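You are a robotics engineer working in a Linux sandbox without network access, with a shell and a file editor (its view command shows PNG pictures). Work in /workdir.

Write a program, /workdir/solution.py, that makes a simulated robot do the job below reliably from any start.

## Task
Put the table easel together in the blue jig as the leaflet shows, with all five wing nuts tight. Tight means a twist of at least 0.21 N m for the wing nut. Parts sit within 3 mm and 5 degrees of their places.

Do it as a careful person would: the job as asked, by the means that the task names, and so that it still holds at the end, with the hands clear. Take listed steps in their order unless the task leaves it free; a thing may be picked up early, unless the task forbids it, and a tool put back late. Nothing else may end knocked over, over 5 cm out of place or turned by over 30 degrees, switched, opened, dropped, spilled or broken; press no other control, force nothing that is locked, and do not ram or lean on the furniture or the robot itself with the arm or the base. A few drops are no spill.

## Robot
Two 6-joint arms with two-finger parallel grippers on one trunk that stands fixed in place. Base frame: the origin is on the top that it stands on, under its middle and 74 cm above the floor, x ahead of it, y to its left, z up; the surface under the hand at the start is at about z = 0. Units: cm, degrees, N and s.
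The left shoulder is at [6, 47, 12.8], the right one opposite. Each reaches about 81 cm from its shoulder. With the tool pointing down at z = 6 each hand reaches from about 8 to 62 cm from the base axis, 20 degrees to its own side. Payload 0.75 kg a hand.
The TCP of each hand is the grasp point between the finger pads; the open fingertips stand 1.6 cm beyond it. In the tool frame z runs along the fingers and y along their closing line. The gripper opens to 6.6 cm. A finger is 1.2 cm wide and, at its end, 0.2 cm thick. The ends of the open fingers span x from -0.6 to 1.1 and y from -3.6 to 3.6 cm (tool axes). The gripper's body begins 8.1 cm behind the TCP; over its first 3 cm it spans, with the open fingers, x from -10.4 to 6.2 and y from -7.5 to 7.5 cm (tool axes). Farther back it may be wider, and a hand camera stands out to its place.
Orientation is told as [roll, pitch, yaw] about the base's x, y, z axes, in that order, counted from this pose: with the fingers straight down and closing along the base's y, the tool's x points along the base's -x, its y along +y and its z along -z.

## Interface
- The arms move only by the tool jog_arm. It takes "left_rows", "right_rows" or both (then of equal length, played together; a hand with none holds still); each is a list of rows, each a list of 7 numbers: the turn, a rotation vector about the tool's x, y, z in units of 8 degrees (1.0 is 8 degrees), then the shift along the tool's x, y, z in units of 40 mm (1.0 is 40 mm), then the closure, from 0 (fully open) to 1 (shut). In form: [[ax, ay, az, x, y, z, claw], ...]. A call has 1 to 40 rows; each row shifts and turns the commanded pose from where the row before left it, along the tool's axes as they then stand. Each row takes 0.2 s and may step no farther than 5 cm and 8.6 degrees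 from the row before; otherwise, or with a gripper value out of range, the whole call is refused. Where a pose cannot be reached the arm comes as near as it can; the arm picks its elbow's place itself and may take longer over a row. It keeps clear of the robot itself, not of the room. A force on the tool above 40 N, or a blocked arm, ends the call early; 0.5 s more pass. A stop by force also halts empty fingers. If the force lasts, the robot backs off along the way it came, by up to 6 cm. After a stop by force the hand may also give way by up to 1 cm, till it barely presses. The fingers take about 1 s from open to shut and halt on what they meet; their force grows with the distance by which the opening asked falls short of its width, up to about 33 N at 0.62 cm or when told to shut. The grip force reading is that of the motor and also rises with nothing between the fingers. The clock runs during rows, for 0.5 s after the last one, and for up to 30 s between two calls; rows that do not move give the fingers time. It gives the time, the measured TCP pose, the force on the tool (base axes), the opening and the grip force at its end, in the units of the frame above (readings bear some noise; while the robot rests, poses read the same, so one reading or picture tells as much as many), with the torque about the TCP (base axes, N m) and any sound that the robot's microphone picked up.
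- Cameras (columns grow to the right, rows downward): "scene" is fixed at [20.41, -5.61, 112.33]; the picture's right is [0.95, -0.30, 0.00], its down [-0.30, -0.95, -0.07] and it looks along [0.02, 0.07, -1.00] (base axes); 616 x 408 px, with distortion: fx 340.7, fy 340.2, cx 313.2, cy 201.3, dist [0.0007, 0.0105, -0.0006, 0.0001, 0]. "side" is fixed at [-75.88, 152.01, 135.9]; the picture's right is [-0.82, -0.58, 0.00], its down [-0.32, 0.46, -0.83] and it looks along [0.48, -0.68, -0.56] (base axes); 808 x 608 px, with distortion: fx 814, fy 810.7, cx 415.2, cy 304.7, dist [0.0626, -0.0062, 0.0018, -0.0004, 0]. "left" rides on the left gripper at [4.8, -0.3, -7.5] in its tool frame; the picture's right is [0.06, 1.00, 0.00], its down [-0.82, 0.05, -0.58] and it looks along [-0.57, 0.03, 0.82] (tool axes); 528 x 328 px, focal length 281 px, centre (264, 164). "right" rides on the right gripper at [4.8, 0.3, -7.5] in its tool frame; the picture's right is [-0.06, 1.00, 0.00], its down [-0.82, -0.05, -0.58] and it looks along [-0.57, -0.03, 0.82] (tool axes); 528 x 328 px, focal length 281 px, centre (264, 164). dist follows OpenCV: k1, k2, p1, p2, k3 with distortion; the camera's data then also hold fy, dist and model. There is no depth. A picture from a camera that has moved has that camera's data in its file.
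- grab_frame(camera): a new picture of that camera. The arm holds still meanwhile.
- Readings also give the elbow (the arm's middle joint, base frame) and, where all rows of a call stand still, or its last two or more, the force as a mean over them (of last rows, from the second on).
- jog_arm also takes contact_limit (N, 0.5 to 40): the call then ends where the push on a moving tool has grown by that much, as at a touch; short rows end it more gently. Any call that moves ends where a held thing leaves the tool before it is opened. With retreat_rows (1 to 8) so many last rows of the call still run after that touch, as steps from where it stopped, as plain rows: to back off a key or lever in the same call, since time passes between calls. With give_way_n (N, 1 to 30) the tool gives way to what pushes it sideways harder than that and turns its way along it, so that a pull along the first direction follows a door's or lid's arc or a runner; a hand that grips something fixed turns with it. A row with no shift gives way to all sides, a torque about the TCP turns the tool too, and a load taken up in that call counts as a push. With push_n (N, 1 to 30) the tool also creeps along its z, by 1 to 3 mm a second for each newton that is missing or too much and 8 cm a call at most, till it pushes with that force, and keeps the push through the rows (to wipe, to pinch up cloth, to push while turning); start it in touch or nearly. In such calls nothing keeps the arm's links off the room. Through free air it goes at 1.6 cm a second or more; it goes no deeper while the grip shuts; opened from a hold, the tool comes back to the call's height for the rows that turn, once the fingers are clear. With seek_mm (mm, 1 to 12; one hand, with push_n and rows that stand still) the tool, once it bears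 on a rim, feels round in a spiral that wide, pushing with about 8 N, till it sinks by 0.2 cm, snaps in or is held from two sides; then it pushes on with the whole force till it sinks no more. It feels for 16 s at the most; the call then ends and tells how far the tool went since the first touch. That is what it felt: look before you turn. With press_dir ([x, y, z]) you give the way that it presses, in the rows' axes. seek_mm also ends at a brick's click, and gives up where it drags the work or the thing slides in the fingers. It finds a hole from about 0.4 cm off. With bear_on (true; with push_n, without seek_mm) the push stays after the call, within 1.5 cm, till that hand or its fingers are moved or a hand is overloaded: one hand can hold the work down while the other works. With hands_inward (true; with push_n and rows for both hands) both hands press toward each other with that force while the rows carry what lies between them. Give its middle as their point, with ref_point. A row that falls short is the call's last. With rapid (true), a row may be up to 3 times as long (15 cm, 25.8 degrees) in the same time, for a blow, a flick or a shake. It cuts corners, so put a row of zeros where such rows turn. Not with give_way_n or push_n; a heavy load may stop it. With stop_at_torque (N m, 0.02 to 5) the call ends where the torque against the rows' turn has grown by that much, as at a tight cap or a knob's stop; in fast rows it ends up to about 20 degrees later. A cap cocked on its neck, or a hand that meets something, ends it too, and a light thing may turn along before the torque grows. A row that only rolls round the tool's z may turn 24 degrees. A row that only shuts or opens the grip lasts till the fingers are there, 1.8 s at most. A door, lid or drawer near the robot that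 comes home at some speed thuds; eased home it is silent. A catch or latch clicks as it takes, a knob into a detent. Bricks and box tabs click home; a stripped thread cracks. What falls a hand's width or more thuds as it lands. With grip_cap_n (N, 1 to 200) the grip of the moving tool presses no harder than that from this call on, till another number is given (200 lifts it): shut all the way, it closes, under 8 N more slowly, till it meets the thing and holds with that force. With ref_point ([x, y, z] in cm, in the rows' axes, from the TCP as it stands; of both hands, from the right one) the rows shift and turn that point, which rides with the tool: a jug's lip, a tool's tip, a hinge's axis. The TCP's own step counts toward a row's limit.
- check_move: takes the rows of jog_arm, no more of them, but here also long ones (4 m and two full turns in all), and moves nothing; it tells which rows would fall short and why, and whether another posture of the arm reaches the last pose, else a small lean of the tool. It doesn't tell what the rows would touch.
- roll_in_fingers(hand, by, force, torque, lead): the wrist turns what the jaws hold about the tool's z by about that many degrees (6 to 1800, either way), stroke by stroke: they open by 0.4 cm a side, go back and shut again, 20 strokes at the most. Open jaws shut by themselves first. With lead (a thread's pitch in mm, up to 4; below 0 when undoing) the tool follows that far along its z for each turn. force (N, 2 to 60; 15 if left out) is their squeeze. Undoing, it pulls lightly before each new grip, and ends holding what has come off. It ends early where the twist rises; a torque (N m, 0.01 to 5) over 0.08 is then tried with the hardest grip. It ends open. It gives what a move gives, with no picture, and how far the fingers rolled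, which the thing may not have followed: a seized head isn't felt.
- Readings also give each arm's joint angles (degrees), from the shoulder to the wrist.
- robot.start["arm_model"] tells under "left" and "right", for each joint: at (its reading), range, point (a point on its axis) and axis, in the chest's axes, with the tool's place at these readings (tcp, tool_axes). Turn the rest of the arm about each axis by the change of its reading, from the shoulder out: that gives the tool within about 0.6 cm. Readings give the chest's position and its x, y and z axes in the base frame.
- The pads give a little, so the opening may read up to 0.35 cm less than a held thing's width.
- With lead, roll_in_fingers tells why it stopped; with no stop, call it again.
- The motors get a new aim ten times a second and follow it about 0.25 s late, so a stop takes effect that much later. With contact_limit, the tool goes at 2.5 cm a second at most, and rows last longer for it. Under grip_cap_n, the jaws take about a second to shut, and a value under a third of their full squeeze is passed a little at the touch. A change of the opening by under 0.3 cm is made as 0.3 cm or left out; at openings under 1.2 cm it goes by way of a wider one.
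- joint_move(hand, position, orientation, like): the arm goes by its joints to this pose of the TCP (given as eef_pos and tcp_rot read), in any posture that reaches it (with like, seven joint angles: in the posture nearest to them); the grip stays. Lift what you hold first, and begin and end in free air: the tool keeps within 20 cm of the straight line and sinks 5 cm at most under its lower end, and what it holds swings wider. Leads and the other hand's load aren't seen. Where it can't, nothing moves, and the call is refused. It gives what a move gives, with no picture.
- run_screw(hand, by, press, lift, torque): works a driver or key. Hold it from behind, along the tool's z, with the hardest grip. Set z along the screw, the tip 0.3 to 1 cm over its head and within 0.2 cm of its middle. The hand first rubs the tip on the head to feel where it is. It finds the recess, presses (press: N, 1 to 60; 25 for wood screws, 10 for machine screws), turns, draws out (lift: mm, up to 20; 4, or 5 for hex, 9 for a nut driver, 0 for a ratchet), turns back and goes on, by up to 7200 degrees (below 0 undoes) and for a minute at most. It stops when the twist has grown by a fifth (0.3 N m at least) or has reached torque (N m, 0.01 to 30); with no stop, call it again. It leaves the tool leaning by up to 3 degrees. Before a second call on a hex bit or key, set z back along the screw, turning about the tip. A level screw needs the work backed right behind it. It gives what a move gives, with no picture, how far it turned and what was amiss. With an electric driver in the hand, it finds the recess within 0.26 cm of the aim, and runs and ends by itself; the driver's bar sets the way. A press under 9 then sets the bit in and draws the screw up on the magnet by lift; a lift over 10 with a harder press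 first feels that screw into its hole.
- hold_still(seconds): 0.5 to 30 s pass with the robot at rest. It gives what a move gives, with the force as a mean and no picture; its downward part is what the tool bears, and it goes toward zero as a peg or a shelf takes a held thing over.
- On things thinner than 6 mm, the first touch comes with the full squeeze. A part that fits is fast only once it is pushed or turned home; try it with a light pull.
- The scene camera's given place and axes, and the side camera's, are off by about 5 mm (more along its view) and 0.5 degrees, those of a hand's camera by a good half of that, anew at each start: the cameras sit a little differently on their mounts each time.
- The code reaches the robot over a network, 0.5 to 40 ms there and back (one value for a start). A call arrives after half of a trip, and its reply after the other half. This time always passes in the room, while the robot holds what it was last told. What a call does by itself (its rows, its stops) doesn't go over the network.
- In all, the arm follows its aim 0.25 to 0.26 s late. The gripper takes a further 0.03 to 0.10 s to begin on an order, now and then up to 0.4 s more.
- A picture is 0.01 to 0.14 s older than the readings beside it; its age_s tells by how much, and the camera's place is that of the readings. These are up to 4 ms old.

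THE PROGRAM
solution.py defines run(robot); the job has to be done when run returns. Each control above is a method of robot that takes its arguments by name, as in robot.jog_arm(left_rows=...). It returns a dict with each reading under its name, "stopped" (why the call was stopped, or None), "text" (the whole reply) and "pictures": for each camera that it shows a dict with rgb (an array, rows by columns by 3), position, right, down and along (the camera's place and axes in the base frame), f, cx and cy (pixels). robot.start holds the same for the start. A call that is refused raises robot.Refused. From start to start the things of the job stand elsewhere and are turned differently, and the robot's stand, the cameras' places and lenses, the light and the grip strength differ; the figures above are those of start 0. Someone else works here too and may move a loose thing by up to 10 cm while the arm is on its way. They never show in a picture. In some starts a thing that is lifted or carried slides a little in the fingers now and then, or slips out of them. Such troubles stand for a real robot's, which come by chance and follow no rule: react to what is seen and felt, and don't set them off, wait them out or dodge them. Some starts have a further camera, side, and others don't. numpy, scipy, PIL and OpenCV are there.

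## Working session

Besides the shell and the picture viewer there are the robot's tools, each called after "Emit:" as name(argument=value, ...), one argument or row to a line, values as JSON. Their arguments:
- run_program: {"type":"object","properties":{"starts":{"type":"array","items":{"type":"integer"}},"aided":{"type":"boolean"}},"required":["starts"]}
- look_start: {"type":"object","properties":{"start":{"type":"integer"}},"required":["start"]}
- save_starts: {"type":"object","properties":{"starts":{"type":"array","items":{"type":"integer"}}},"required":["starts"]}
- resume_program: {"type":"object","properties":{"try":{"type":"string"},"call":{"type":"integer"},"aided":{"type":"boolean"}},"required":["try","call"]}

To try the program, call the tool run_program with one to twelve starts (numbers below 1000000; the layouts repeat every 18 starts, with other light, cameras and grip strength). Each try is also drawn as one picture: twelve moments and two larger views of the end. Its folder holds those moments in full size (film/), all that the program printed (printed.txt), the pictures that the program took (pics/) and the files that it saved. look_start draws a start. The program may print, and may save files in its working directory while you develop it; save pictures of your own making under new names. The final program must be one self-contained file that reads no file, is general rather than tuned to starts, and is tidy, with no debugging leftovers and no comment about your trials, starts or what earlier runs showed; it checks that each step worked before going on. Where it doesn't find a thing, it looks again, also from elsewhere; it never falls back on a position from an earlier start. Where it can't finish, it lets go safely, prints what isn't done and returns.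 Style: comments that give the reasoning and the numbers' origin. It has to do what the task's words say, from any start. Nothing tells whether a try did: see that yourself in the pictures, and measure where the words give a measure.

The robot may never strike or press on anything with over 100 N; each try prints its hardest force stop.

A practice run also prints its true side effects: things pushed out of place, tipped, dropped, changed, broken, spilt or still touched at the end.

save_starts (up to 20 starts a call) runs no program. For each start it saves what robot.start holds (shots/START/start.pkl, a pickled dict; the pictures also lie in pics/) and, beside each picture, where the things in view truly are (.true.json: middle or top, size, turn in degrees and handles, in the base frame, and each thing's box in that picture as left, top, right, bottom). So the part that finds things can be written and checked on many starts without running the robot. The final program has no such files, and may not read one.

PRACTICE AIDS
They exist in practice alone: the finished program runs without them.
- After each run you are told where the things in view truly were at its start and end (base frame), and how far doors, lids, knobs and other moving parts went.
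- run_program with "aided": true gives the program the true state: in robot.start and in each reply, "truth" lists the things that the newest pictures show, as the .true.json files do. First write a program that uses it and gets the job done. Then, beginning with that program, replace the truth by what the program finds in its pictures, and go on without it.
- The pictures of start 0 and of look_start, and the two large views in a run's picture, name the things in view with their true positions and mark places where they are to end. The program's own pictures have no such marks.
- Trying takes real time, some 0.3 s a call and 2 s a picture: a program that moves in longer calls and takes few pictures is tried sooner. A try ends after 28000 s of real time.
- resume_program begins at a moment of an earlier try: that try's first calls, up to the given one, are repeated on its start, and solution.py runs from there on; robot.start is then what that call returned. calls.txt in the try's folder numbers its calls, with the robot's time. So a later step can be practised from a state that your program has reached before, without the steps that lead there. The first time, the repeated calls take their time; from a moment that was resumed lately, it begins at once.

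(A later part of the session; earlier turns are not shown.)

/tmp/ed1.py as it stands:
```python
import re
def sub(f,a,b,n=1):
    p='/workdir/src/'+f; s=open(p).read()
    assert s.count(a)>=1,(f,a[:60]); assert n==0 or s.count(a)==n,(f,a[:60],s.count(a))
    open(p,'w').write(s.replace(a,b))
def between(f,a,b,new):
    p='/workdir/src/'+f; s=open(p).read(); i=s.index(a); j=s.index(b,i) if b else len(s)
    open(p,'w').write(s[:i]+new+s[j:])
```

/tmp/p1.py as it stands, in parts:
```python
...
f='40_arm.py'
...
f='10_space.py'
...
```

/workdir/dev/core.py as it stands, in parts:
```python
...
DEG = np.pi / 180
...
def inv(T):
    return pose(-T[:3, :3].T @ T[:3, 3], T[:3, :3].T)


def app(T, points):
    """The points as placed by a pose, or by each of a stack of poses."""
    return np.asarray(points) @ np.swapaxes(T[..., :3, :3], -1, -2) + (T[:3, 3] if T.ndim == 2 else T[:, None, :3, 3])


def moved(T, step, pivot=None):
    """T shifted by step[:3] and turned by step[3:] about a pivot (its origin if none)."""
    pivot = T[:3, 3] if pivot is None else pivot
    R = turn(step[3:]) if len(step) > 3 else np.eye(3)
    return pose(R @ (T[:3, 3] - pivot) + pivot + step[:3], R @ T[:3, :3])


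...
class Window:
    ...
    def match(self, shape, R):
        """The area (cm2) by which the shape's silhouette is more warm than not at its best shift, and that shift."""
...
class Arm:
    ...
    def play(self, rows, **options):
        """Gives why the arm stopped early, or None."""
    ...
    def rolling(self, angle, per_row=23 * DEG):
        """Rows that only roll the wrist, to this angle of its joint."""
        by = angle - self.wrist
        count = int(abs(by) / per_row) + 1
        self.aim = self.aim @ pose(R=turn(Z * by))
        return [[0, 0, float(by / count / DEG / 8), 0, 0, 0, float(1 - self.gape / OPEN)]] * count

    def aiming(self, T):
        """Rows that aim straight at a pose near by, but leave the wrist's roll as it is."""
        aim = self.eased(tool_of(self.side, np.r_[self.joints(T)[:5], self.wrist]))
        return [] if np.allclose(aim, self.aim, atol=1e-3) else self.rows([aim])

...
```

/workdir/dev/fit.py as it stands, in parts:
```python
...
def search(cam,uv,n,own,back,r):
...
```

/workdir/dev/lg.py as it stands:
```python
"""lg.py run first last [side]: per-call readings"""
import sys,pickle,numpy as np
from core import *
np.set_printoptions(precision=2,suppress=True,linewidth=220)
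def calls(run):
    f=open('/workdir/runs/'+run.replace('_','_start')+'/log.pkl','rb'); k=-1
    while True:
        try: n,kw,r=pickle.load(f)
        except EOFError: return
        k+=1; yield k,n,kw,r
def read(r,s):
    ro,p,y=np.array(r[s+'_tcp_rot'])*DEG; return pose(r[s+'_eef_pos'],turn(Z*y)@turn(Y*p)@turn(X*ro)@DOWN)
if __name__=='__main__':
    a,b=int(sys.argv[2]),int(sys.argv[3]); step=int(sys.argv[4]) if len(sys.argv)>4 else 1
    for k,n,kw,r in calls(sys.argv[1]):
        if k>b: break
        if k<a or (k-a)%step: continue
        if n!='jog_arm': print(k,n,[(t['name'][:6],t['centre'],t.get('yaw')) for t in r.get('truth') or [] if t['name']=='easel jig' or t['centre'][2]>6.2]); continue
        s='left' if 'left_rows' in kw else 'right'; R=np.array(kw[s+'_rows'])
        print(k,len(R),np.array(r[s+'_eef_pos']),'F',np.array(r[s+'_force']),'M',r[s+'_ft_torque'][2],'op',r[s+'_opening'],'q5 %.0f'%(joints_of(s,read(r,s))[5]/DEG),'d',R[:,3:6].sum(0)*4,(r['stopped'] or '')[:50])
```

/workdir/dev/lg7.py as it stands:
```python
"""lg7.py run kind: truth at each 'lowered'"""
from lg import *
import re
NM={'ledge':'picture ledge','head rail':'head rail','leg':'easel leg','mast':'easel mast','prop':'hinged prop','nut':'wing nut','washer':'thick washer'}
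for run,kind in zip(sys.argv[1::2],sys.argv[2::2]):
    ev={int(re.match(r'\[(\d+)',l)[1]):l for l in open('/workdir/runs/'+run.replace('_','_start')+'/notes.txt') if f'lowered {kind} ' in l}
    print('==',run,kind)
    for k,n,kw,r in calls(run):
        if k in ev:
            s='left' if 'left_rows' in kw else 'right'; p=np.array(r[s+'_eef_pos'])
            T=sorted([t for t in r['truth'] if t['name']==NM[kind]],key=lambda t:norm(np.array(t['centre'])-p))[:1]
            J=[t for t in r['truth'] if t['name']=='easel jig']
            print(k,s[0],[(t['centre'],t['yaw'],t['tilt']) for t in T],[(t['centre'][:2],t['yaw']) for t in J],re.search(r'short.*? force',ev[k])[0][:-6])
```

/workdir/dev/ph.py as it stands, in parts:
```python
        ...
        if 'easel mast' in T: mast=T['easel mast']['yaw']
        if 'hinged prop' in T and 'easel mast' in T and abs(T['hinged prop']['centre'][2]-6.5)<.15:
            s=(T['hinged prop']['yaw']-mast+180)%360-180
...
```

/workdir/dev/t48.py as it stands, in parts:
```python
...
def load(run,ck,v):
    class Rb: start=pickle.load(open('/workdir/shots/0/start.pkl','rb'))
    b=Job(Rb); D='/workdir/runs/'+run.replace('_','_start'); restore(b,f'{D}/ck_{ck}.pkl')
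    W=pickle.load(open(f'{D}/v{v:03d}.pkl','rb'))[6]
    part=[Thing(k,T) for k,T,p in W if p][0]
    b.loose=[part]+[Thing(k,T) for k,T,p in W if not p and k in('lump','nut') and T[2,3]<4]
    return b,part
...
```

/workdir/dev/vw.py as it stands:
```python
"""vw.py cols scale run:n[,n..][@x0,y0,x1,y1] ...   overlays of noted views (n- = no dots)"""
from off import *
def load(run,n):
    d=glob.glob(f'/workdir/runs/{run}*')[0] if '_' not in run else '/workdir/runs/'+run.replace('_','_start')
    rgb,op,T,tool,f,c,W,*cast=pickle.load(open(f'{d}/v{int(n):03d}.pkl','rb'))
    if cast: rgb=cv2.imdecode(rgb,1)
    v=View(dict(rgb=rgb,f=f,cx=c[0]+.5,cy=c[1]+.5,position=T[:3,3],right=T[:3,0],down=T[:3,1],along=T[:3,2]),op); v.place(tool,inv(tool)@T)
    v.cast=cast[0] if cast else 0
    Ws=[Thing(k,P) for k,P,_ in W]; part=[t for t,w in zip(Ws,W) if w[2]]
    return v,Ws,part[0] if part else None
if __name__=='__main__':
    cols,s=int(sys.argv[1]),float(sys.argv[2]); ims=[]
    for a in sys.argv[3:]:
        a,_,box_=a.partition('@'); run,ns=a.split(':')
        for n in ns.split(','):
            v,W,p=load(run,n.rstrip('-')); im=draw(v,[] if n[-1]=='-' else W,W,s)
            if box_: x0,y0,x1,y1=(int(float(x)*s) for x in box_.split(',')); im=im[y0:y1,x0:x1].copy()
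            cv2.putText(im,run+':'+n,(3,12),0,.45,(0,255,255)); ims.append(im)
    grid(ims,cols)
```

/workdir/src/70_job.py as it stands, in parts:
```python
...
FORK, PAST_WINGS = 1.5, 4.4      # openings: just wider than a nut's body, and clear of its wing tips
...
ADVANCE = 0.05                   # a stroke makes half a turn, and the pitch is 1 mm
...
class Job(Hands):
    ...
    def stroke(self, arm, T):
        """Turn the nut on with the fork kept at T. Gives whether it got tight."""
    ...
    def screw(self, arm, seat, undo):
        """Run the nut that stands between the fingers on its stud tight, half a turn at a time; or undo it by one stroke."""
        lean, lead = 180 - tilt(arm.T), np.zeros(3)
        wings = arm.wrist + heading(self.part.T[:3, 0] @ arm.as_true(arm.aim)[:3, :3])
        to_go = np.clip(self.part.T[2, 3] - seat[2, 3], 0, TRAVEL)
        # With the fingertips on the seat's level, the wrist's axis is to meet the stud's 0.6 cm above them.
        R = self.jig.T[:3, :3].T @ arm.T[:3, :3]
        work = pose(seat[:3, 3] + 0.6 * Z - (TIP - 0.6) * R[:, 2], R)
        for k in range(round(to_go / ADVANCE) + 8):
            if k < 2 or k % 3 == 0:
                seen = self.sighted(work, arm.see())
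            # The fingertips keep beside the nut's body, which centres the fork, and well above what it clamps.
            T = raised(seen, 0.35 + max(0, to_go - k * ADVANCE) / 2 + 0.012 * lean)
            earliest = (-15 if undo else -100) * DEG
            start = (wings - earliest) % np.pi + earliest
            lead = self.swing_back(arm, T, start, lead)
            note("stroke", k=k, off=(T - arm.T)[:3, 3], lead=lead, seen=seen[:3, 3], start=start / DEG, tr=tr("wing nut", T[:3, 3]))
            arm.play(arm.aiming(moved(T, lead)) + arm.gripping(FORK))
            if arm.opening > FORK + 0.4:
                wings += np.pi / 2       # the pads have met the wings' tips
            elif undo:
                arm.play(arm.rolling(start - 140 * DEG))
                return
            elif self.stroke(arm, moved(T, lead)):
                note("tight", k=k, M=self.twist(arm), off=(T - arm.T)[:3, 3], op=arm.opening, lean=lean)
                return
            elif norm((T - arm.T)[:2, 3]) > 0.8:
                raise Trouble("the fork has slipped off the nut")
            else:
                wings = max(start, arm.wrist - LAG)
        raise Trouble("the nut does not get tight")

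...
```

```bash
cd /workdir; cat > /tmp/e41.py <<'EOF'
exec(open('/tmp/ed1.py').read())
sub('70_job.py','''            if k < 2 or k % 3 == 0:
''','''            # The jig creeps a little with each stroke, and may jump when the nut bites.
            if k < 2 or k % 3 == 0 or k * ADVANCE > to_go:
''')
sub('70_job.py','''            if arm.opening > FORK + 0.4:
                wings += np.pi / 2       # the pads have met the wings' tips
            elif undo:
                arm.play(arm.rolling(start - 140 * DEG))
                return
            elif self.stroke(arm, moved(T, lead)):
''','''            # Where friction holds the hand up, the fork would ride above the body; so it is aimed lower by nearly as much.
            aim = moved(T, lead - Z * np.clip(0.8 * (arm.T - T)[2, 3], 0, 0.6))
            if arm.opening > FORK + 0.4:
                wings += np.pi / 2       # the pads have met the wings' tips
            elif undo:
                arm.play(arm.aiming(aim) + arm.rolling(start - 140 * DEG))
                return
            elif self.stroke(arm, aim):
''')
EOF
python /tmp/e41.py; sed -n 1,50p runs/037_start259/notes.txt | cut -c1-230
```

```text
[14|23s] calibrated n=6 misfit=0.67 jig=34.19,-6.16
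[22|33s] board rail board 0.79/538 p=38.19,-38.21,0.92 yaw=-0.92
[22|33s] oblong #1 share=0.79 p=31.20,-35.17,2.00 yaw=6.00
[26|40s] is head rail #3 p=31.31,-35.06,2.89 tilt=0.32 all=hea0.69 hea0.63 led0.34 hea0.21 second=#2
[26|40s] oblong #4 share=0.44 p=37.20,-23.67,2.00 yaw=0.00
[30|47s] is ledge #6 p=37.42,-21.29,1.55 tilt=96.37 all=led0.47 led0.46 led0.34 led0.30 second=#5
[30|47s] oblong #7 share=0.43 p=37.45,-21.17,2.00 yaw=0.00
[34|53s] is ledge #9 p=37.31,-20.51,1.29 tilt=89.97 all=led0.47 led0.43 led0.33 led0.32 second=#8
[34|53s] lumps at=19,-32,0 43,-48,1 29,-49,1 28,-44,1 38,-46,1
[48|79s] calibrated n=6 misfit=0.74 jig=34.19,-6.16
[56|90s] board leg board 0.78/415 p=34.36,28.26,0.54 yaw=3.04
[56|90s] oblong #10 share=0.74 p=36.70,18.58,2.00 yaw=20.00
[60|98s] is prop #12 p=36.37,18.24,1.57 tilt=0.06 all=pro0.95 pro0.44 leg0.29 leg0.27 second=#11
[60|98s] oblong #13 share=0.66 p=34.20,36.58,2.00 yaw=2.00
[64|106s] is leg #15 p=33.83,36.59,1.68 tilt=0.27 all=leg0.96 leg0.54 mas0.30 mas0.25 second=#14
[64|106s] oblong #16 share=0.66 p=34.45,31.08,2.00 yaw=2.00
[68|113s] is leg #18 p=34.11,31.00,1.68 tilt=0.12 all=leg0.95 leg0.54 mas0.31 mas0.29 second=#17
[68|113s] oblong #19 share=0.55 p=34.20,25.58,2.00 yaw=2.00
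[72|119s] is mast #21 p=34.47,25.41,1.70 tilt=0.08 all=mas0.90 mas0.47 second=#20
[72|119s] CHECKPOINT 0 
[81|131s] still? head rail rating=0.82 moved=0.13
[81|131s] oblong #22 share=0.44 p=37.20,-23.67,2.00 yaw=0.00
[85|138s] is ledge #24 p=37.38,-21.18,1.04 tilt=90.09 all=led0.47 led0.46 led0.32 led0.27 second=#23
[85|138s] oblong #25 share=0.44 p=37.45,-21.17,2.00 yaw=0.00
[89|144s] is ledge #27 p=37.31,-20.52,1.28 tilt=90.28 all=led0.46 led0.42 led0.36 led0.28 second=#26
[89|144s] lumps at=19,-32,0 29,-49,1 43,-48,1 28,-44,1 38,-46,1
[95|156s] oblong #28 share=0.33 p=34.94,-23.16,2.00 yaw=0.00
[99|162s] is ledge #30 p=35.58,-21.25,1.02 tilt=90.10 all=led0.30 led0.30 led0.22 led0.19 second=#29
[99|162s] oblong #31 share=0.31 p=36.94,-20.91,2.00 yaw=0.00
[103|168s] is ledge #33 p=37.23,-20.41,1.00 tilt=89.99 all=led0.50 led0.35 led0.33 led0.24 second=#32
[103|168s] lumps at=27,-21,0 46,-24,0
[109|180s] oblong #34 share=0.38 p=34.44,-21.08,2.00 yaw=0.00
[113|186s] is ledge #36 p=34.37,-20.45,0.99 tilt=90.00 all=led0.28 led0.28 led0.18 led0.17 second=#35
[113|186s] lumps at=28,-21,0
[122|200s] still? prop rating=0.89 moved=0.08
[122|200s] still? leg rating=0.92 moved=0.05
[122|200s] still? leg rating=0.93 moved=0.09
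[122|200s] still? mast rating=0.90 moved=0.07
[122|200s] oblong #37 share=0.37 p=35.70,18.08,2.00 yaw=22.00
[126|206s] is ledge #39 p=34.84,18.56,3.87 tilt=2.22 all=led0.21 led0.13 led0.12 led0.09 second=#38
[126|206s] oblong #40 share=0.37 p=32.45,25.83,4.50 yaw=4.00
[130|213s] is ledge #42 p=33.59,26.04,4.59 tilt=8.70 all=led0.38 led0.34 led0.28 led0.20 second=#41
[130|213s] oblong #43 share=0.32 p=35.45,31.33,4.50 yaw=2.00
[134|219s] is ledge #45 p=35.07,31.67,4.39 tilt=11.24 all=led0.37 led0.21 led0.21 led0.20 second=#44
[134|219s] TROUBLE step=the ledge why=no ledge is to be seen
[143|234s] lumps at=49,-21,0
[151|243s] still? head rail rating=0.85 moved=0.13
[151|243s] oblong #46 share=0.44 p=37.45,-21.17,2.00 yaw=0.00
[155|250s] is ledge #48 p=37.31,-20.48,1.23 tilt=90.23 all=led0.47 led0.44 led0.34 led0.29 second=#47
[155|250s] oblong #49 share=0.44 p=37.20,-23.67,2.00 yaw=0.00
```

```bash
cd /workdir; sed -n '/CHECKPOINT 5/,/CHECKPOINT 6/p' runs/037_start259/notes.txt | cut -c1-200 | grep -v "held prop" ; cd dev; python lg7.py 037_259 prop | cut -c1-200
```

```text
[698|927s] CHECKPOINT 5 
[698|927s] plan prop arm=left cost=0.92 at=-14.04,0.00,2.10 lean=19.98 then=20.00 rest=0.00 to=32.12,-6.19,6.55 w=1.80 open=3.60
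[700|931s] hover prop 0.88/117 #121 marks=0.61 moved=-0.06,0.05,-0.00
[717|947s] gripped prop short=-0.03 opening=1.66 miss=-0.01,-0.00,0.12,0.04,0.64,-0.15 pressed=0.00 F=5.20
[739|969s] lowered prop short=0.36 miss=-0.04,0.06,-0.36,0.25,0.24,0.46 force=4.70,-14.30,9.30 pressed=1.39
[740|969s] home? prop off=-0.21,0.08,-1.23 tr=None
[765|992s] lowered prop short=0.27 miss=0.04,0.06,-0.27,0.26,0.35,0.30 force=5.50,-18.60,9.30 pressed=0.70
[766|992s] home? prop off=0.14,0.11,-1.14 tr=None
[793|1017s] lowered prop short=0.33 miss=-0.13,0.10,-0.33,0.28,0.49,0.03 force=5.90,-17.80,10.80 pressed=0.49
[794|1017s] home? prop off=-0.41,0.03,-1.14 tr=None
[820|1040s] lowered prop short=0.33 miss=-0.09,0.02,-0.33,0.05,0.01,0.15 force=8.00,-21.30,8.30 pressed=0.38
[821|1040s] home? prop off=-0.23,0.01,-1.04 tr=None
[862|1078s] lowered prop short=0.27 miss=-0.00,0.02,-0.27,0.84,0.23,0.19 force=6.20,-16.00,13.50 pressed=0.50
[863|1078s] home? prop off=0.27,0.08,-1.08 tr=None
[881|1094s] TROUBLE step=the prop why=the prop does not go into its seat
[898|1114s] laid prop short=-0.07 pressed=0.23 opening=1.70 F=12.10
[908|1132s] still? prop rating=0.30 moved=0.68
[908|1132s] oblong #156 share=0.83 p=36.46,18.46,2.00 yaw=20.00
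[912|1140s] is prop #158 p=36.37,18.43,1.56 tilt=0.12 all=pro0.90 pro0.45 second=#157
[912|1140s] plan prop arm=left cost=1.92 at=-14.04,0.00,2.10 lean=19.98 then=20.00 rest=0.00 to=32.12,-6.19,6.55 w=1.80 open=3.60
[914|1145s] hover prop 0.88/116 #159 marks=0.73 moved=0.04,0.11,0.01
[930|1160s] gripped prop short=-0.00 opening=1.66 miss=0.05,-0.09,0.03,-0.25,0.45,-0.03 pressed=0.00 F=6.30
[952|1182s] lowered prop short=0.37 miss=0.01,0.12,-0.37,0.46,0.25,-0.14 force=5.70,-18.70,8.60 pressed=1.25
[953|1182s] home? prop off=-0.20,0.01,-1.27 tr=None
[976|1203s] lowered prop short=0.35 miss=-0.01,0.08,-0.35,-0.03,0.03,0.40 force=7.10,-19.30,8.70 pressed=0.63
[977|1203s] home? prop off=0.01,0.07,-1.19 tr=None
[1000|1224s] lowered prop short=0.32 miss=-0.05,0.04,-0.32,-0.27,0.06,0.09 force=7.50,-19.10,8.60 pressed=0.96
[1001|1224s] home? prop off=-0.32,0.03,-1.10 tr=None
[1042|1262s] lowered prop short=0.35 miss=-0.07,0.07,-0.35,0.55,0.42,0.12 force=2.30,-8.50,12.10 pressed=0.59
[1043|1262s] home? prop off=-0.24,0.03,-1.11 tr=None
[1069|1285s] lowered prop short=0.31 miss=0.10,-0.25,-0.31,0.40,0.20,-0.20 force=8.70,-19.30,9.20 pressed=1.31
[1070|1285s] home? prop off=0.35,-0.30,-1.13 tr=None
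[1084|1298s] TROUBLE step=the prop why=the prop does not go into its seat
[1100|1316s] laid prop short=-0.06 pressed=0.42 opening=1.66 F=13.90
[1110|1335s] still? prop rating=0.44 moved=1.02
[1110|1335s] lumps at=26,15,0
[1110|1335s] plan prop arm=left cost=0.92 at=-14.04,0.00,2.10 lean=33.97 then=20.00 rest=0.00 to=32.12,-6.19,6.55 w=1.80 open=3.60
[1112|1339s] hover prop 0.31/109 #192 marks=0.30 moved=-0.28,-0.01,-0.04
[1112|1339s] TROUBLE step=the prop why=the prop is no longer where it was
[1120|1354s] oblong #193 share=0.83 p=36.50,18.67,2.00 yaw=18.00
[1124|1362s] is prop #195 p=36.35,18.62,1.57 tilt=0.08 all=pro0.94 pro0.46 second=#194
[1124|1362s] plan prop arm=left cost=2.92 at=-14.04,0.00,2.10 lean=19.97 then=20.00 rest=0.00 to=32.12,-6.19,6.55 w=1.80 open=3.60
[1126|1367s] hover prop 0.91/116 #196 marks=0.74 moved=0.06,0.06,0.00
[1143|1383s] gripped prop short=0.03 opening=1.66 miss=-0.02,-0.08,0.02,-0.03,0.58,-0.13 pressed=0.00 F=5.60
[1164|1404s] lowered prop short=0.51 miss=-0.11,0.26,-0.51,0.17,-0.14,-0.09 force=6.50,-19.10,8.10 pressed=0.96
[1187|1425s] lowered prop short=0.45 miss=0.07,-0.02,-0.45,0.24,0.14,0.24 force=6.60,-20.50,8.40 pressed=1.09
[1188|1425s] home? prop off=0.13,0.03,-1.22 tr=None
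[1210|1445s] lowered prop short=0.32 miss=0.08,-0.05,-0.32,0.07,0.45,0.38 force=8.20,-18.40,9.40 pressed=1.10
[1211|1445s] home? prop off=-0.19,0.00,-1.12 tr=None
[1244|1475s] lowered prop short=0.33 miss=-0.04,-0.00,-0.33,0.55,0.30,0.11 force=6.70,-16.70,12.00 pressed=0.49
[1245|1475s] home? prop off=-0.12,0.04,-1.11 tr=None
[1283|1510s] lowered prop short=0.32 miss=0.06,-0.19,-0.32,0.45,0.46,-0.13 force=5.60,-16.10,12.00 pressed=0.48
[1284|1510s] home? prop off=0.34,-0.19,-1.14 tr=None
[1299|1524s] TROUBLE step=the prop why=the prop does not go into its seat
[1315|1542s] laid prop short=-0.07 pressed=0.21 opening=1.66 F=11.40
[1325|1559s] still? prop rating=0.34 moved=0.73
[1325|1559s] oblong #227 share=0.85 p=36.64,18.91,2.00 yaw=18.00
[1329|1568s] is prop #229 p=36.42,18.83,1.56 tilt=0.11 all=pro0.93 pro0.42 second=#228
[1329|1568s] plan prop arm=left cost=3.92 at=-14.04,0.00,2.10 lean=19.99 then=20.00 rest=0.00 to=32.12,-6.19,6.55 w=1.80 open=3.60
[1331|1572s] hover prop 0.89/117 #230 marks=0.74 moved=0.08,0.10,0.01
[1348|1588s] gripped prop short=-0.07 opening=1.66 miss=-0.00,0.10,0.11,-0.05,0.53,0.07 pressed=0.00 F=5.70
[1371|1612s] lowered prop short=-0.01 miss=-0.18,0.07,0.01,-0.03,-0.08,0.12 force=5.90,-19.50,8.50 pressed=0.74
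[1372|1612s] home? prop off=-0.21,0.10,0.01 tr=None
[1378|1626s] measured prop #237 score=0.82 gap=-0.15,-0.02,0.25,-0.11,-1.44,0.27 second=#236 tr=None
[1378|1626s] CHECKPOINT 6 
== 037_259 prop
739 l [([43.1, -6.7, 7.8], -90.0, 4)] [([35.5, -6.6], -90.0)] short=0.36 miss=-0.04,0.06,-0.36,0.25,0.24,0.46
765 l [([42.6, -6.7, 7.7], -90.0, 4)] [([35.5, -6.6], -90.0)] short=0.27 miss=0.04,0.06,-0.27,0.26,0.35,0.30
793 l [([43.2, -6.6, 7.8], -90.0, 4)] [([35.5, -6.6], -90.0)] short=0.33 miss=-0.13,0.10,-0.33,0.28,0.49,0.03
820 l [([42.9, -6.7, 7.8], -90.0, 4)] [([35.5, -6.6], -90.0)] short=0.33 miss=-0.09,0.02,-0.33,0.05,0.01,0.15
862 l [([42.6, -6.7, 7.7], -90.0, 5)] [([35.5, -6.6], -90.0)] short=0.27 miss=-0.00,0.02,-0.27,0.84,0.23,0.19
952 l [([43.3, -6.6, 7.8], -89.0, 5)] [([35.5, -6.6], -90.0)] short=0.37 miss=0.01,0.12,-0.37,0.46,0.25,-0.14
976 l [([42.9, -6.7, 7.8], -90.0, 5)] [([35.5, -6.6], -90.0)] short=0.35 miss=-0.01,0.08,-0.35,-0.03,0.03,0.40
1000 l [([43.2, -6.6, 7.8], -90.0, 5)] [([35.5, -6.6], -90.0)] short=0.32 miss=-0.05,0.04,-0.32,-0.27,0.06,0.09
1042 l [([43.1, -6.6, 7.8], -90.0, 5)] [([35.5, -6.6], -90.0)] short=0.35 miss=-0.07,0.07,-0.35,0.55,0.42,0.12
1069 l [([42.7, -6.3, 7.7], -90.0, 5)] [([35.5, -6.6], -90.0)] short=0.31 miss=0.10,-0.25,-0.31,0.40,0.20,-0.20
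1164 l [([43.4, -6.7, 7.7], -90.0, 5)] [([35.5, -6.6], -90.0)] short=0.51 miss=-0.11,0.26,-0.51,0.17,-0.14,-0.09
1187 l [([42.9, -6.6, 7.8], -90.0, 5)] [([35.5, -6.6], -90.0)] short=0.45 miss=0.07,-0.02,-0.45,0.24,0.14,0.24
1210 l [([43.1, -6.6, 7.8], -90.0, 5)] [([35.5, -6.6], -90.0)] short=0.32 miss=0.08,-0.05,-0.32,0.07,0.45,0.38
1244 l [([43.0, -6.7, 7.7], -90.0, 5)] [([35.5, -6.6], -90.0)] short=0.33 miss=-0.04,-0.00,-0.33,0.55,0.30,0.11
1283 l [([42.7, -6.4, 7.7], -90.0, 5)] [([35.5, -6.6], -90.0)] short=0.32 miss=0.06,-0.19,-0.32,0.45,0.46,-0.13
1371 l [([43.5, -6.7, 6.5], -90.0, 1)] [([35.5, -6.6], -90.0)] short=-0.01 miss=-0.18,0.07,0.01,-0.03,-0.08,0.12
```

```bash
cd /workdir; sed -n '/CHECKPOINT 5/,/\[794|/p' runs/037_start259/notes.txt | cut -c1-160; for d in runs/03[5-7]_*; do echo -n "${d##*start}:$(( ${d##*start} % 18 )):$(grep -c 'lowered prop' $d/notes.txt) "; done; echo; for k in ledge "head rail" leg mast washer nut; do echo -n "$k: "; for d in runs/03[5-7]_*; do echo -n "$(grep -c "lowered $k" $d/notes.txt) "; done; echo; done; cd dev; python vw.py 2 1.5 037_259:123,124,125,126
```

```text
[698|927s] CHECKPOINT 5 
[698|927s] plan prop arm=left cost=0.92 at=-14.04,0.00,2.10 lean=19.98 then=20.00 rest=0.00 to=32.12,-6.19,6.55 w=1.80 open=3.60
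[700|931s] hover prop 0.88/117 #121 marks=0.61 moved=-0.06,0.05,-0.00
[717|947s] gripped prop short=-0.03 opening=1.66 miss=-0.01,-0.00,0.12,0.04,0.64,-0.15 pressed=0.00 F=5.20
[720|953s] held prop 0.45/78 #122 marks=0.32 G=-0.08,-0.04,0.01,0.07,-0.10,0.15
[720|953s] held prop 0.53/80 #123 marks=0.55 G=-0.41,-0.04,0.23,0.06,0.20,0.15
[727|958s] held prop 0.55/71 #124 marks=0.55 G=-0.04,0.03,0.04,-0.03,0.13,-0.09
[727|958s] held prop 0.56/73 #125 marks=0.55 G=-0.15,0.03,0.12,-0.04,0.26,-0.09
[739|969s] lowered prop short=0.36 miss=-0.04,0.06,-0.36,0.25,0.24,0.46 force=4.70,-14.30,9.30 pressed=1.39
[740|969s] held prop 0.63/73 #126 marks=0.55 G=-0.46,0.02,-0.67,0.00,-3.03,-0.10
[740|969s] held prop 0.64/73 #127 marks=0.55 G=-0.38,0.02,-0.73,0.01,-3.10,-0.11
[740|969s] home? prop off=-0.21,0.08,-1.23 tr=None
[742|972s] held prop 0.62/103 #128 marks=0.55 G=0.00,-0.01,-0.01,0.03,-0.29,0.09
[742|972s] held prop 0.62/105 #129 marks=0.55 G=-0.06,-0.01,0.03,0.03,-0.23,0.10
[751|979s] held prop 0.62/87 #130 marks=0.55 G=0.00,0.01,0.00,0.01,0.05,-0.04
[751|979s] held prop 0.63/87 #131 marks=0.55 G=-0.00,0.01,0.01,0.02,0.05,-0.03
[765|992s] lowered prop short=0.27 miss=0.04,0.06,-0.27,0.26,0.35,0.30 force=5.50,-18.60,9.30 pressed=0.70
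[766|992s] held prop 0.58/60 #132 marks=0.50 G=-0.37,0.03,-0.66,-0.04,-2.75,-0.12
[766|992s] held prop 0.61/64 #133 marks=0.50 G=-0.16,0.02,-0.83,-0.03,-2.96,-0.10
[766|992s] home? prop off=0.14,0.11,-1.14 tr=None
[768|994s] held prop 0.62/100 #134 marks=0.55 G=0.04,-0.03,-0.05,-0.03,-0.29,0.14
[768|994s] held prop 0.63/101 #135 marks=0.55 G=0.12,-0.03,-0.10,-0.02,-0.40,0.13
[779|1004s] held prop 0.59/71 #136 marks=0.55 G=0.06,0.00,-0.03,-0.00,-0.02,-0.01
[779|1004s] held prop 0.59/70 #137 marks=0.55 G=0.21,-0.00,-0.14,-0.01,-0.17,-0.01
[793|1017s] lowered prop short=0.33 miss=-0.13,0.10,-0.33,0.28,0.49,0.03 force=5.90,-17.80,10.80 pressed=0.49
[794|1017s] held prop 0.59/69 #138 marks=0.55 G=-0.27,0.03,-0.62,0.01,-2.41,-0.11
198:0:1 199:1:1 200:2:1 202:4:1 204:6:5 205:7:1 206:8:1 207:9:1 210:12:1 213:15:1 214:16:3 215:17:1 216:0:1 217:1:1 221:5:1 222:6:3 224:8:1 226:10:3 228:12:1 230:14:1 232:16:1 234:0:1 248:14:1 252:0:1 254:2:1 255:3:6 256:4:1 258:6:3 259:7:16 260:8:1 261:9:3 263:11:1 265:13:1 267:15:1 269:17:3 270:0:1 
ledge: 2 2 1 1 1 1 1 7 1 1 1 1 5 1 1 2 2 2 2 1 1 1 2 2 1 1 1 1 1 1 1 2 1 5 1 1 
head rail: 1 1 2 1 2 1 1 4 1 2 1 2 2 2 2 1 5 2 2 2 2 2 2 2 4 1 2 1 1 2 5 2 2 2 2 1 
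leg: 2 3 6 2 2 2 2 4 2 2 2 3 2 2 3 2 3 2 2 2 2 2 3 2 2 2 2 2 2 2 2 2 2 2 2 2 
mast: 6 2 2 1 1 1 2 1 1 1 1 2 1 1 1 1 2 1 1 1 2 1 1 1 1 1 2 2 1 1 1 1 2 1 1 1 
washer: 1 1 1 1 1 1 1 1 1 1 1 1 1 1 1 1 1 1 1 1 1 1 1 1 1 1 1 1 1 1 1 1 1 1 1 1 
nut: 4 5 5 5 5 5 5 5 5 5 9 5 5 5 5 5 5 5 5 5 6 6 5 7 5 5 7 5 5 5 5 5 5 5 5 5 
```

View /workdir/v/a.png

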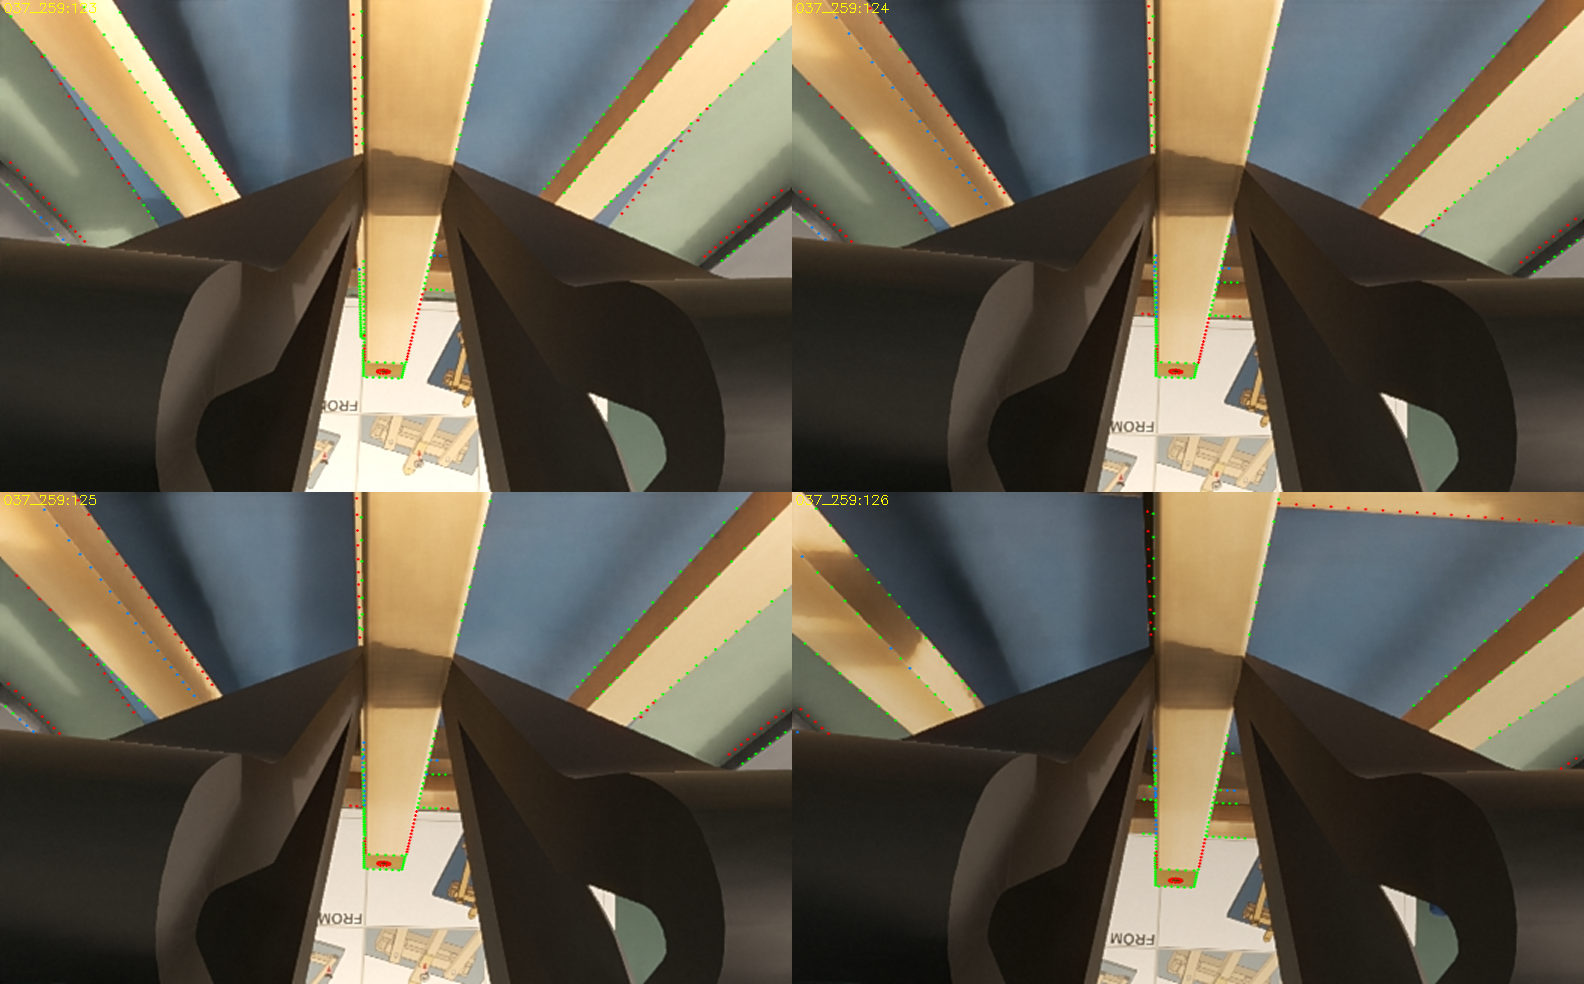

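```bash
cd /workdir/dev; cat > t64.py <<'EOF'
from lg import *
import re,glob
R=[]
for d in sorted(glob.glob('/workdir/runs/03[3-7]_*')):
    run=d.split('/')[-1].replace('start','')
    L=open(d+'/notes.txt').read().split('\n'); ev={}; k=0; fits=[]; g0=None
    for l in L:
        if 'gripped prop' in l: k=0; cum=np.zeros(2); fits=[]; pend=[]; first=None
        if 'held prop' in l:
            c=int(re.match(r'\[(\d+)',l)[1]); sc=float(re.search(r'prop (\S+)/',l)[1]); G=np.array(re.search(r'G=(\S+)',l)[1].split(','),float)
            v=pickle.load(open(d+'/v%03d.pkl'%int(re.search(r'#(\d+)',l)[1]),'rb')); P=[T for kk,T,me in v[6] if me][0]; g=inv(P)@v[3]
            fits.append((c,sc,g,G))
        if 'lowered prop' in l:
            c=int(re.match(r'\[(\d+)',l)[1]); last=[f for f in fits if f[0]==fits[-1][0]]
            best=max(enumerate(last),key=lambda e:e[1][1]-0.05*e[0])[1]
            f0=fits[0]; g0=inv(moved(inv(f0[2]),-f0[3]*(1,1,1,DEG,DEG,DEG)))
            tip=lambda g:app(g,(0.33,0,1.2))
            ev[c]=(k,tip(best[2])-tip(g0),np.array(re.search(r'miss=(\S+)',l)[1].split(','),float),best[1]); k+=1
    if not ev: continue
    J=None
    for c,n,kw,r in calls(run):
        for t in r.get('truth') or []:
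            if t['name']=='easel jig': J=t
        if c in ev:
            P=[t for t in r['truth'] if t['name']=='hinged prop']
            if not P or not J: continue
            k,dg,miss,sc=ev[c]; s='left' if 'left_rows' in kw else 'right'
            x=P[0]['centre'][0]-J['centre'][0]-7.97; side=(0,1,-1,0,2,-2)[k]
            err=x+0.17*side+miss[0]
            R.append((err,dg[0])); print(run,int(run[4:])%18,s[0],k,'x %.2f err %.2f'%(x,err),'z',P[0]['centre'][2],'dG',dg[[0,2]],sc)
        if c>max(ev): break
R=np.array(R); print(np.corrcoef(R.T)[0,1],np.polyfit(R[:,1],R[:,0],1),R[:,0].std(),(R[:,0]-R[:,1]).std())
EOF
python t64.py
```

```text
035_198 0 l 0 x 0.03 err -0.03 z 6.5 dG [-0.19 -0.07] 0.83
035_199 1 l 0 x -0.07 err -0.09 z 6.5 dG [-0.24 -0.14] 0.82
035_200 2 l 0 x 0.03 err -0.09 z 6.5 dG [-0.22 -0.35] 0.77
035_202 4 l 0 x -0.07 err -0.15 z 6.5 dG [-0.19 -0.08] 0.77
035_204 6 l 0 x -0.27 err -0.26 z 7.8 dG [-0.02 -0.18] 0.83
035_204 6 l 1 x -0.27 err -0.24 z 7.7 dG [-0.03 -0.22] 0.81
035_204 6 l 2 x 0.03 err -0.22 z 6.7 dG [ 0.08 -0.23] 0.79
035_204 6 r 0 x 0.13 err 0.07 z 7.8 dG [-0.11 -0.03] 0.81
035_204 6 r 1 x -0.07 err 0.09 z 6.6 dG [-0.19 -0.06] 0.78
035_205 7 l 0 x 0.03 err 0.01 z 6.5 dG [-0.16 -0.04] 0.75
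035_206 8 l 0 x 0.13 err 0.02 z 6.5 dG [-0.09 -0.04] 0.82
035_207 9 l 0 x 0.03 err -0.01 z 6.5 dG [-0.06 -0.26] 0.75
035_210 12 l 0 x -0.07 err -0.11 z 6.5 dG [-0.22 -0.07] 0.82
035_213 15 l 0 x 0.03 err 0.02 z 6.5 dG [-0.01 -0.07] 0.77
035_214 16 l 0 x -0.27 err -0.25 z 7.8 dG [-0.29 -0.3 ] 0.72
035_214 16 l 1 x -0.27 err -0.19 z 7.8 dG [-0.34 -0.1 ] 0.69
035_214 16 r 0 x 0.03 err -0.13 z 6.5 dG [-0.2  -0.09] 0.75
035_215 17 l 0 x -0.07 err -0.07 z 6.5 dG [-0.16 -0.07] 0.76
036_216 0 l 0 x 0.03 err -0.03 z 6.5 dG [-0.31 -0.11] 0.85
036_217 1 l 0 x -0.07 err -0.14 z 6.5 dG [-0.16 -0.05] 0.83
036_221 5 l 0 x 0.03 err -0.01 z 6.5 dG [-0.15 -0.09] 0.74
036_222 6 l 0 x -0.57 err -0.63 z 7.8 dG [-0.64 -0.3 ] 0.69
036_222 6 l 1 x -0.37 err -0.29 z 7.8 dG [-0.31 -0.38] 0.78
036_222 6 l 2 x 0.03 err -0.21 z 6.8 dG [-0.24 -0.4 ] 0.82
036_224 8 l 0 x -0.07 err -0.10 z 6.5 dG [-0.3  -0.02] 0.82
036_226 10 l 0 x -0.17 err -0.13 z 7.8 dG [-0.28  0.19] 0.76
036_226 10 l 1 x -0.27 err -0.12 z 7.8 dG [-0.23  0.18] 0.72
036_226 10 l 2 x 0.13 err -0.06 z 6.5 dG [-0.21  0.16] 0.81
036_228 12 l 0 x -0.07 err -0.10 z 6.5 dG [-0.25 -0.06] 0.79
036_230 14 l 0 x -0.07 err -0.18 z 6.5 dG [-0.28 -0.1 ] 0.75
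036_232 16 l 0 x 0.13 err -0.04 z 6.5 dG [-0.21 -0.06] 0.62
036_234 0 l 0 x 0.03 err 0.03 z 6.5 dG [-0.21 -0.14] 0.8
036_248 14 l 0 x 0.03 err -0.04 z 6.5 dG [-0.22 -0.03] 0.77
036_252 0 l 0 x -0.07 err -0.10 z 6.5 dG [-0.36 -0.07] 0.79
037_254 2 l 0 x 0.13 err 0.05 z 6.5 dG [-0.18 -0.2 ] 0.74
037_255 3 l 0 x -0.17 err -0.24 z 7.7 dG [-0.28 -0.26] 0.69
037_255 3 l 1 x -0.37 err -0.41 z 7.8 dG [-0.42 -0.28] 0.77
037_255 3 l 2 x -0.17 err -0.41 z 7.8 dG [-0.45 -0.28] 0.76
037_255 3 l 3 x -0.27 err -0.35 z 7.8 dG [-0.42 -0.17] 0.75
037_255 3 l 4 x -0.37 err -0.05 z 7.8 dG [-0.17 -0.35] 0.78
037_255 3 l 5 x 0.03 err -0.30 z 6.5 dG [-0.31 -0.33] 0.7
037_256 4 l 0 x 0.03 err -0.12 z 6.5 dG [-0.18 -0.1 ] 0.75
037_258 6 l 0 x -0.27 err -0.28 z 7.8 dG [-0.26 -0.05] 0.84
037_258 6 l 1 x -0.37 err -0.27 z 7.8 dG [-0.26 -0.11] 0.93
037_258 6 l 2 x -0.07 err -0.29 z 6.5 dG [-0.23 -0.12] 0.85
037_259 7 l 0 x -0.37 err -0.41 z 7.8 dG [-0.52  0.01] 0.55
037_259 7 l 1 x -0.87 err -0.66 z 7.7 dG [-0.69  0.05] 0.62
037_259 7 l 2 x -0.27 err -0.57 z 7.8 dG [-0.7   0.04] 0.59
037_259 7 l 3 x -0.57 err -0.66 z 7.8 dG [-0.7   0.02] 0.62
037_259 7 l 4 x -0.87 err -0.53 z 7.7 dG [-0.65  0.02] 0.63
037_259 7 l 0 x -0.17 err -0.16 z 7.8 dG [-0.16 -0.03] 0.62
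037_259 7 l 1 x -0.57 err -0.41 z 7.8 dG [-0.36 -0.  ] 0.59
037_259 7 l 2 x -0.27 err -0.49 z 7.8 dG [-0.41 -0.  ] 0.61
037_259 7 l 3 x -0.37 err -0.44 z 7.8 dG [-0.38 -0.  ] 0.64
037_259 7 l 4 x -0.77 err -0.33 z 7.7 dG [-0.34 -0.01] 0.61
037_259 7 l 0 x -0.07 err -0.18 z 7.7 dG [-0.21 -0.14] 0.59
037_259 7 l 1 x -0.57 err -0.33 z 7.8 dG [-0.35 -0.09] 0.62
037_259 7 l 2 x -0.37 err -0.46 z 7.8 dG [-0.39  0.01] 0.61
037_259 7 l 3 x -0.47 err -0.51 z 7.7 dG [-0.39  0.01] 0.61
037_259 7 l 4 x -0.77 err -0.37 z 7.7 dG [-0.35  0.01] 0.64
037_259 7 l 0 x 0.03 err -0.15 z 6.5 dG [-0.11  0.01] 0.63
037_260 8 l 0 x 0.03 err -0.14 z 6.5 dG [-0.22 -0.07] 0.79
037_261 9 l 0 x -0.17 err -0.23 z 7.8 dG [-0.05 -0.14] 0.8
037_261 9 l 1 x -0.27 err -0.15 z 7.8 dG [-0.01 -0.18] 0.82
037_261 9 l 2 x 0.03 err -0.21 z 6.5 dG [ 0.01 -0.18] 0.79
037_263 11 l 0 x -0.07 err -0.10 z 6.5 dG [-0.2  -0.07] 0.78
037_265 13 l 0 x 0.03 err 0.02 z 6.5 dG [-0.14 -0.03] 0.78
037_267 15 l 0 x -0.07 err -0.15 z 6.5 dG [-0.1  -0.07] 0.71
037_269 17 l 0 x -0.17 err -0.12 z 7.8 dG [-0.02 -0.08] 0.79
037_269 17 l 1 x -0.27 err -0.10 z 7.8 dG [ 0.   -0.14] 0.78
037_269 17 l 2 x 0.13 err -0.07 z 6.5 dG [ 0.01 -0.15] 0.83
037_270 0 l 0 x 0.13 err 0.07 z 6.5 dG [-0.27 -0.01] 0.85
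0.7424912277470316 [ 0.79 -0.  ] 0.18225942836625758 0.12713357313393372
```

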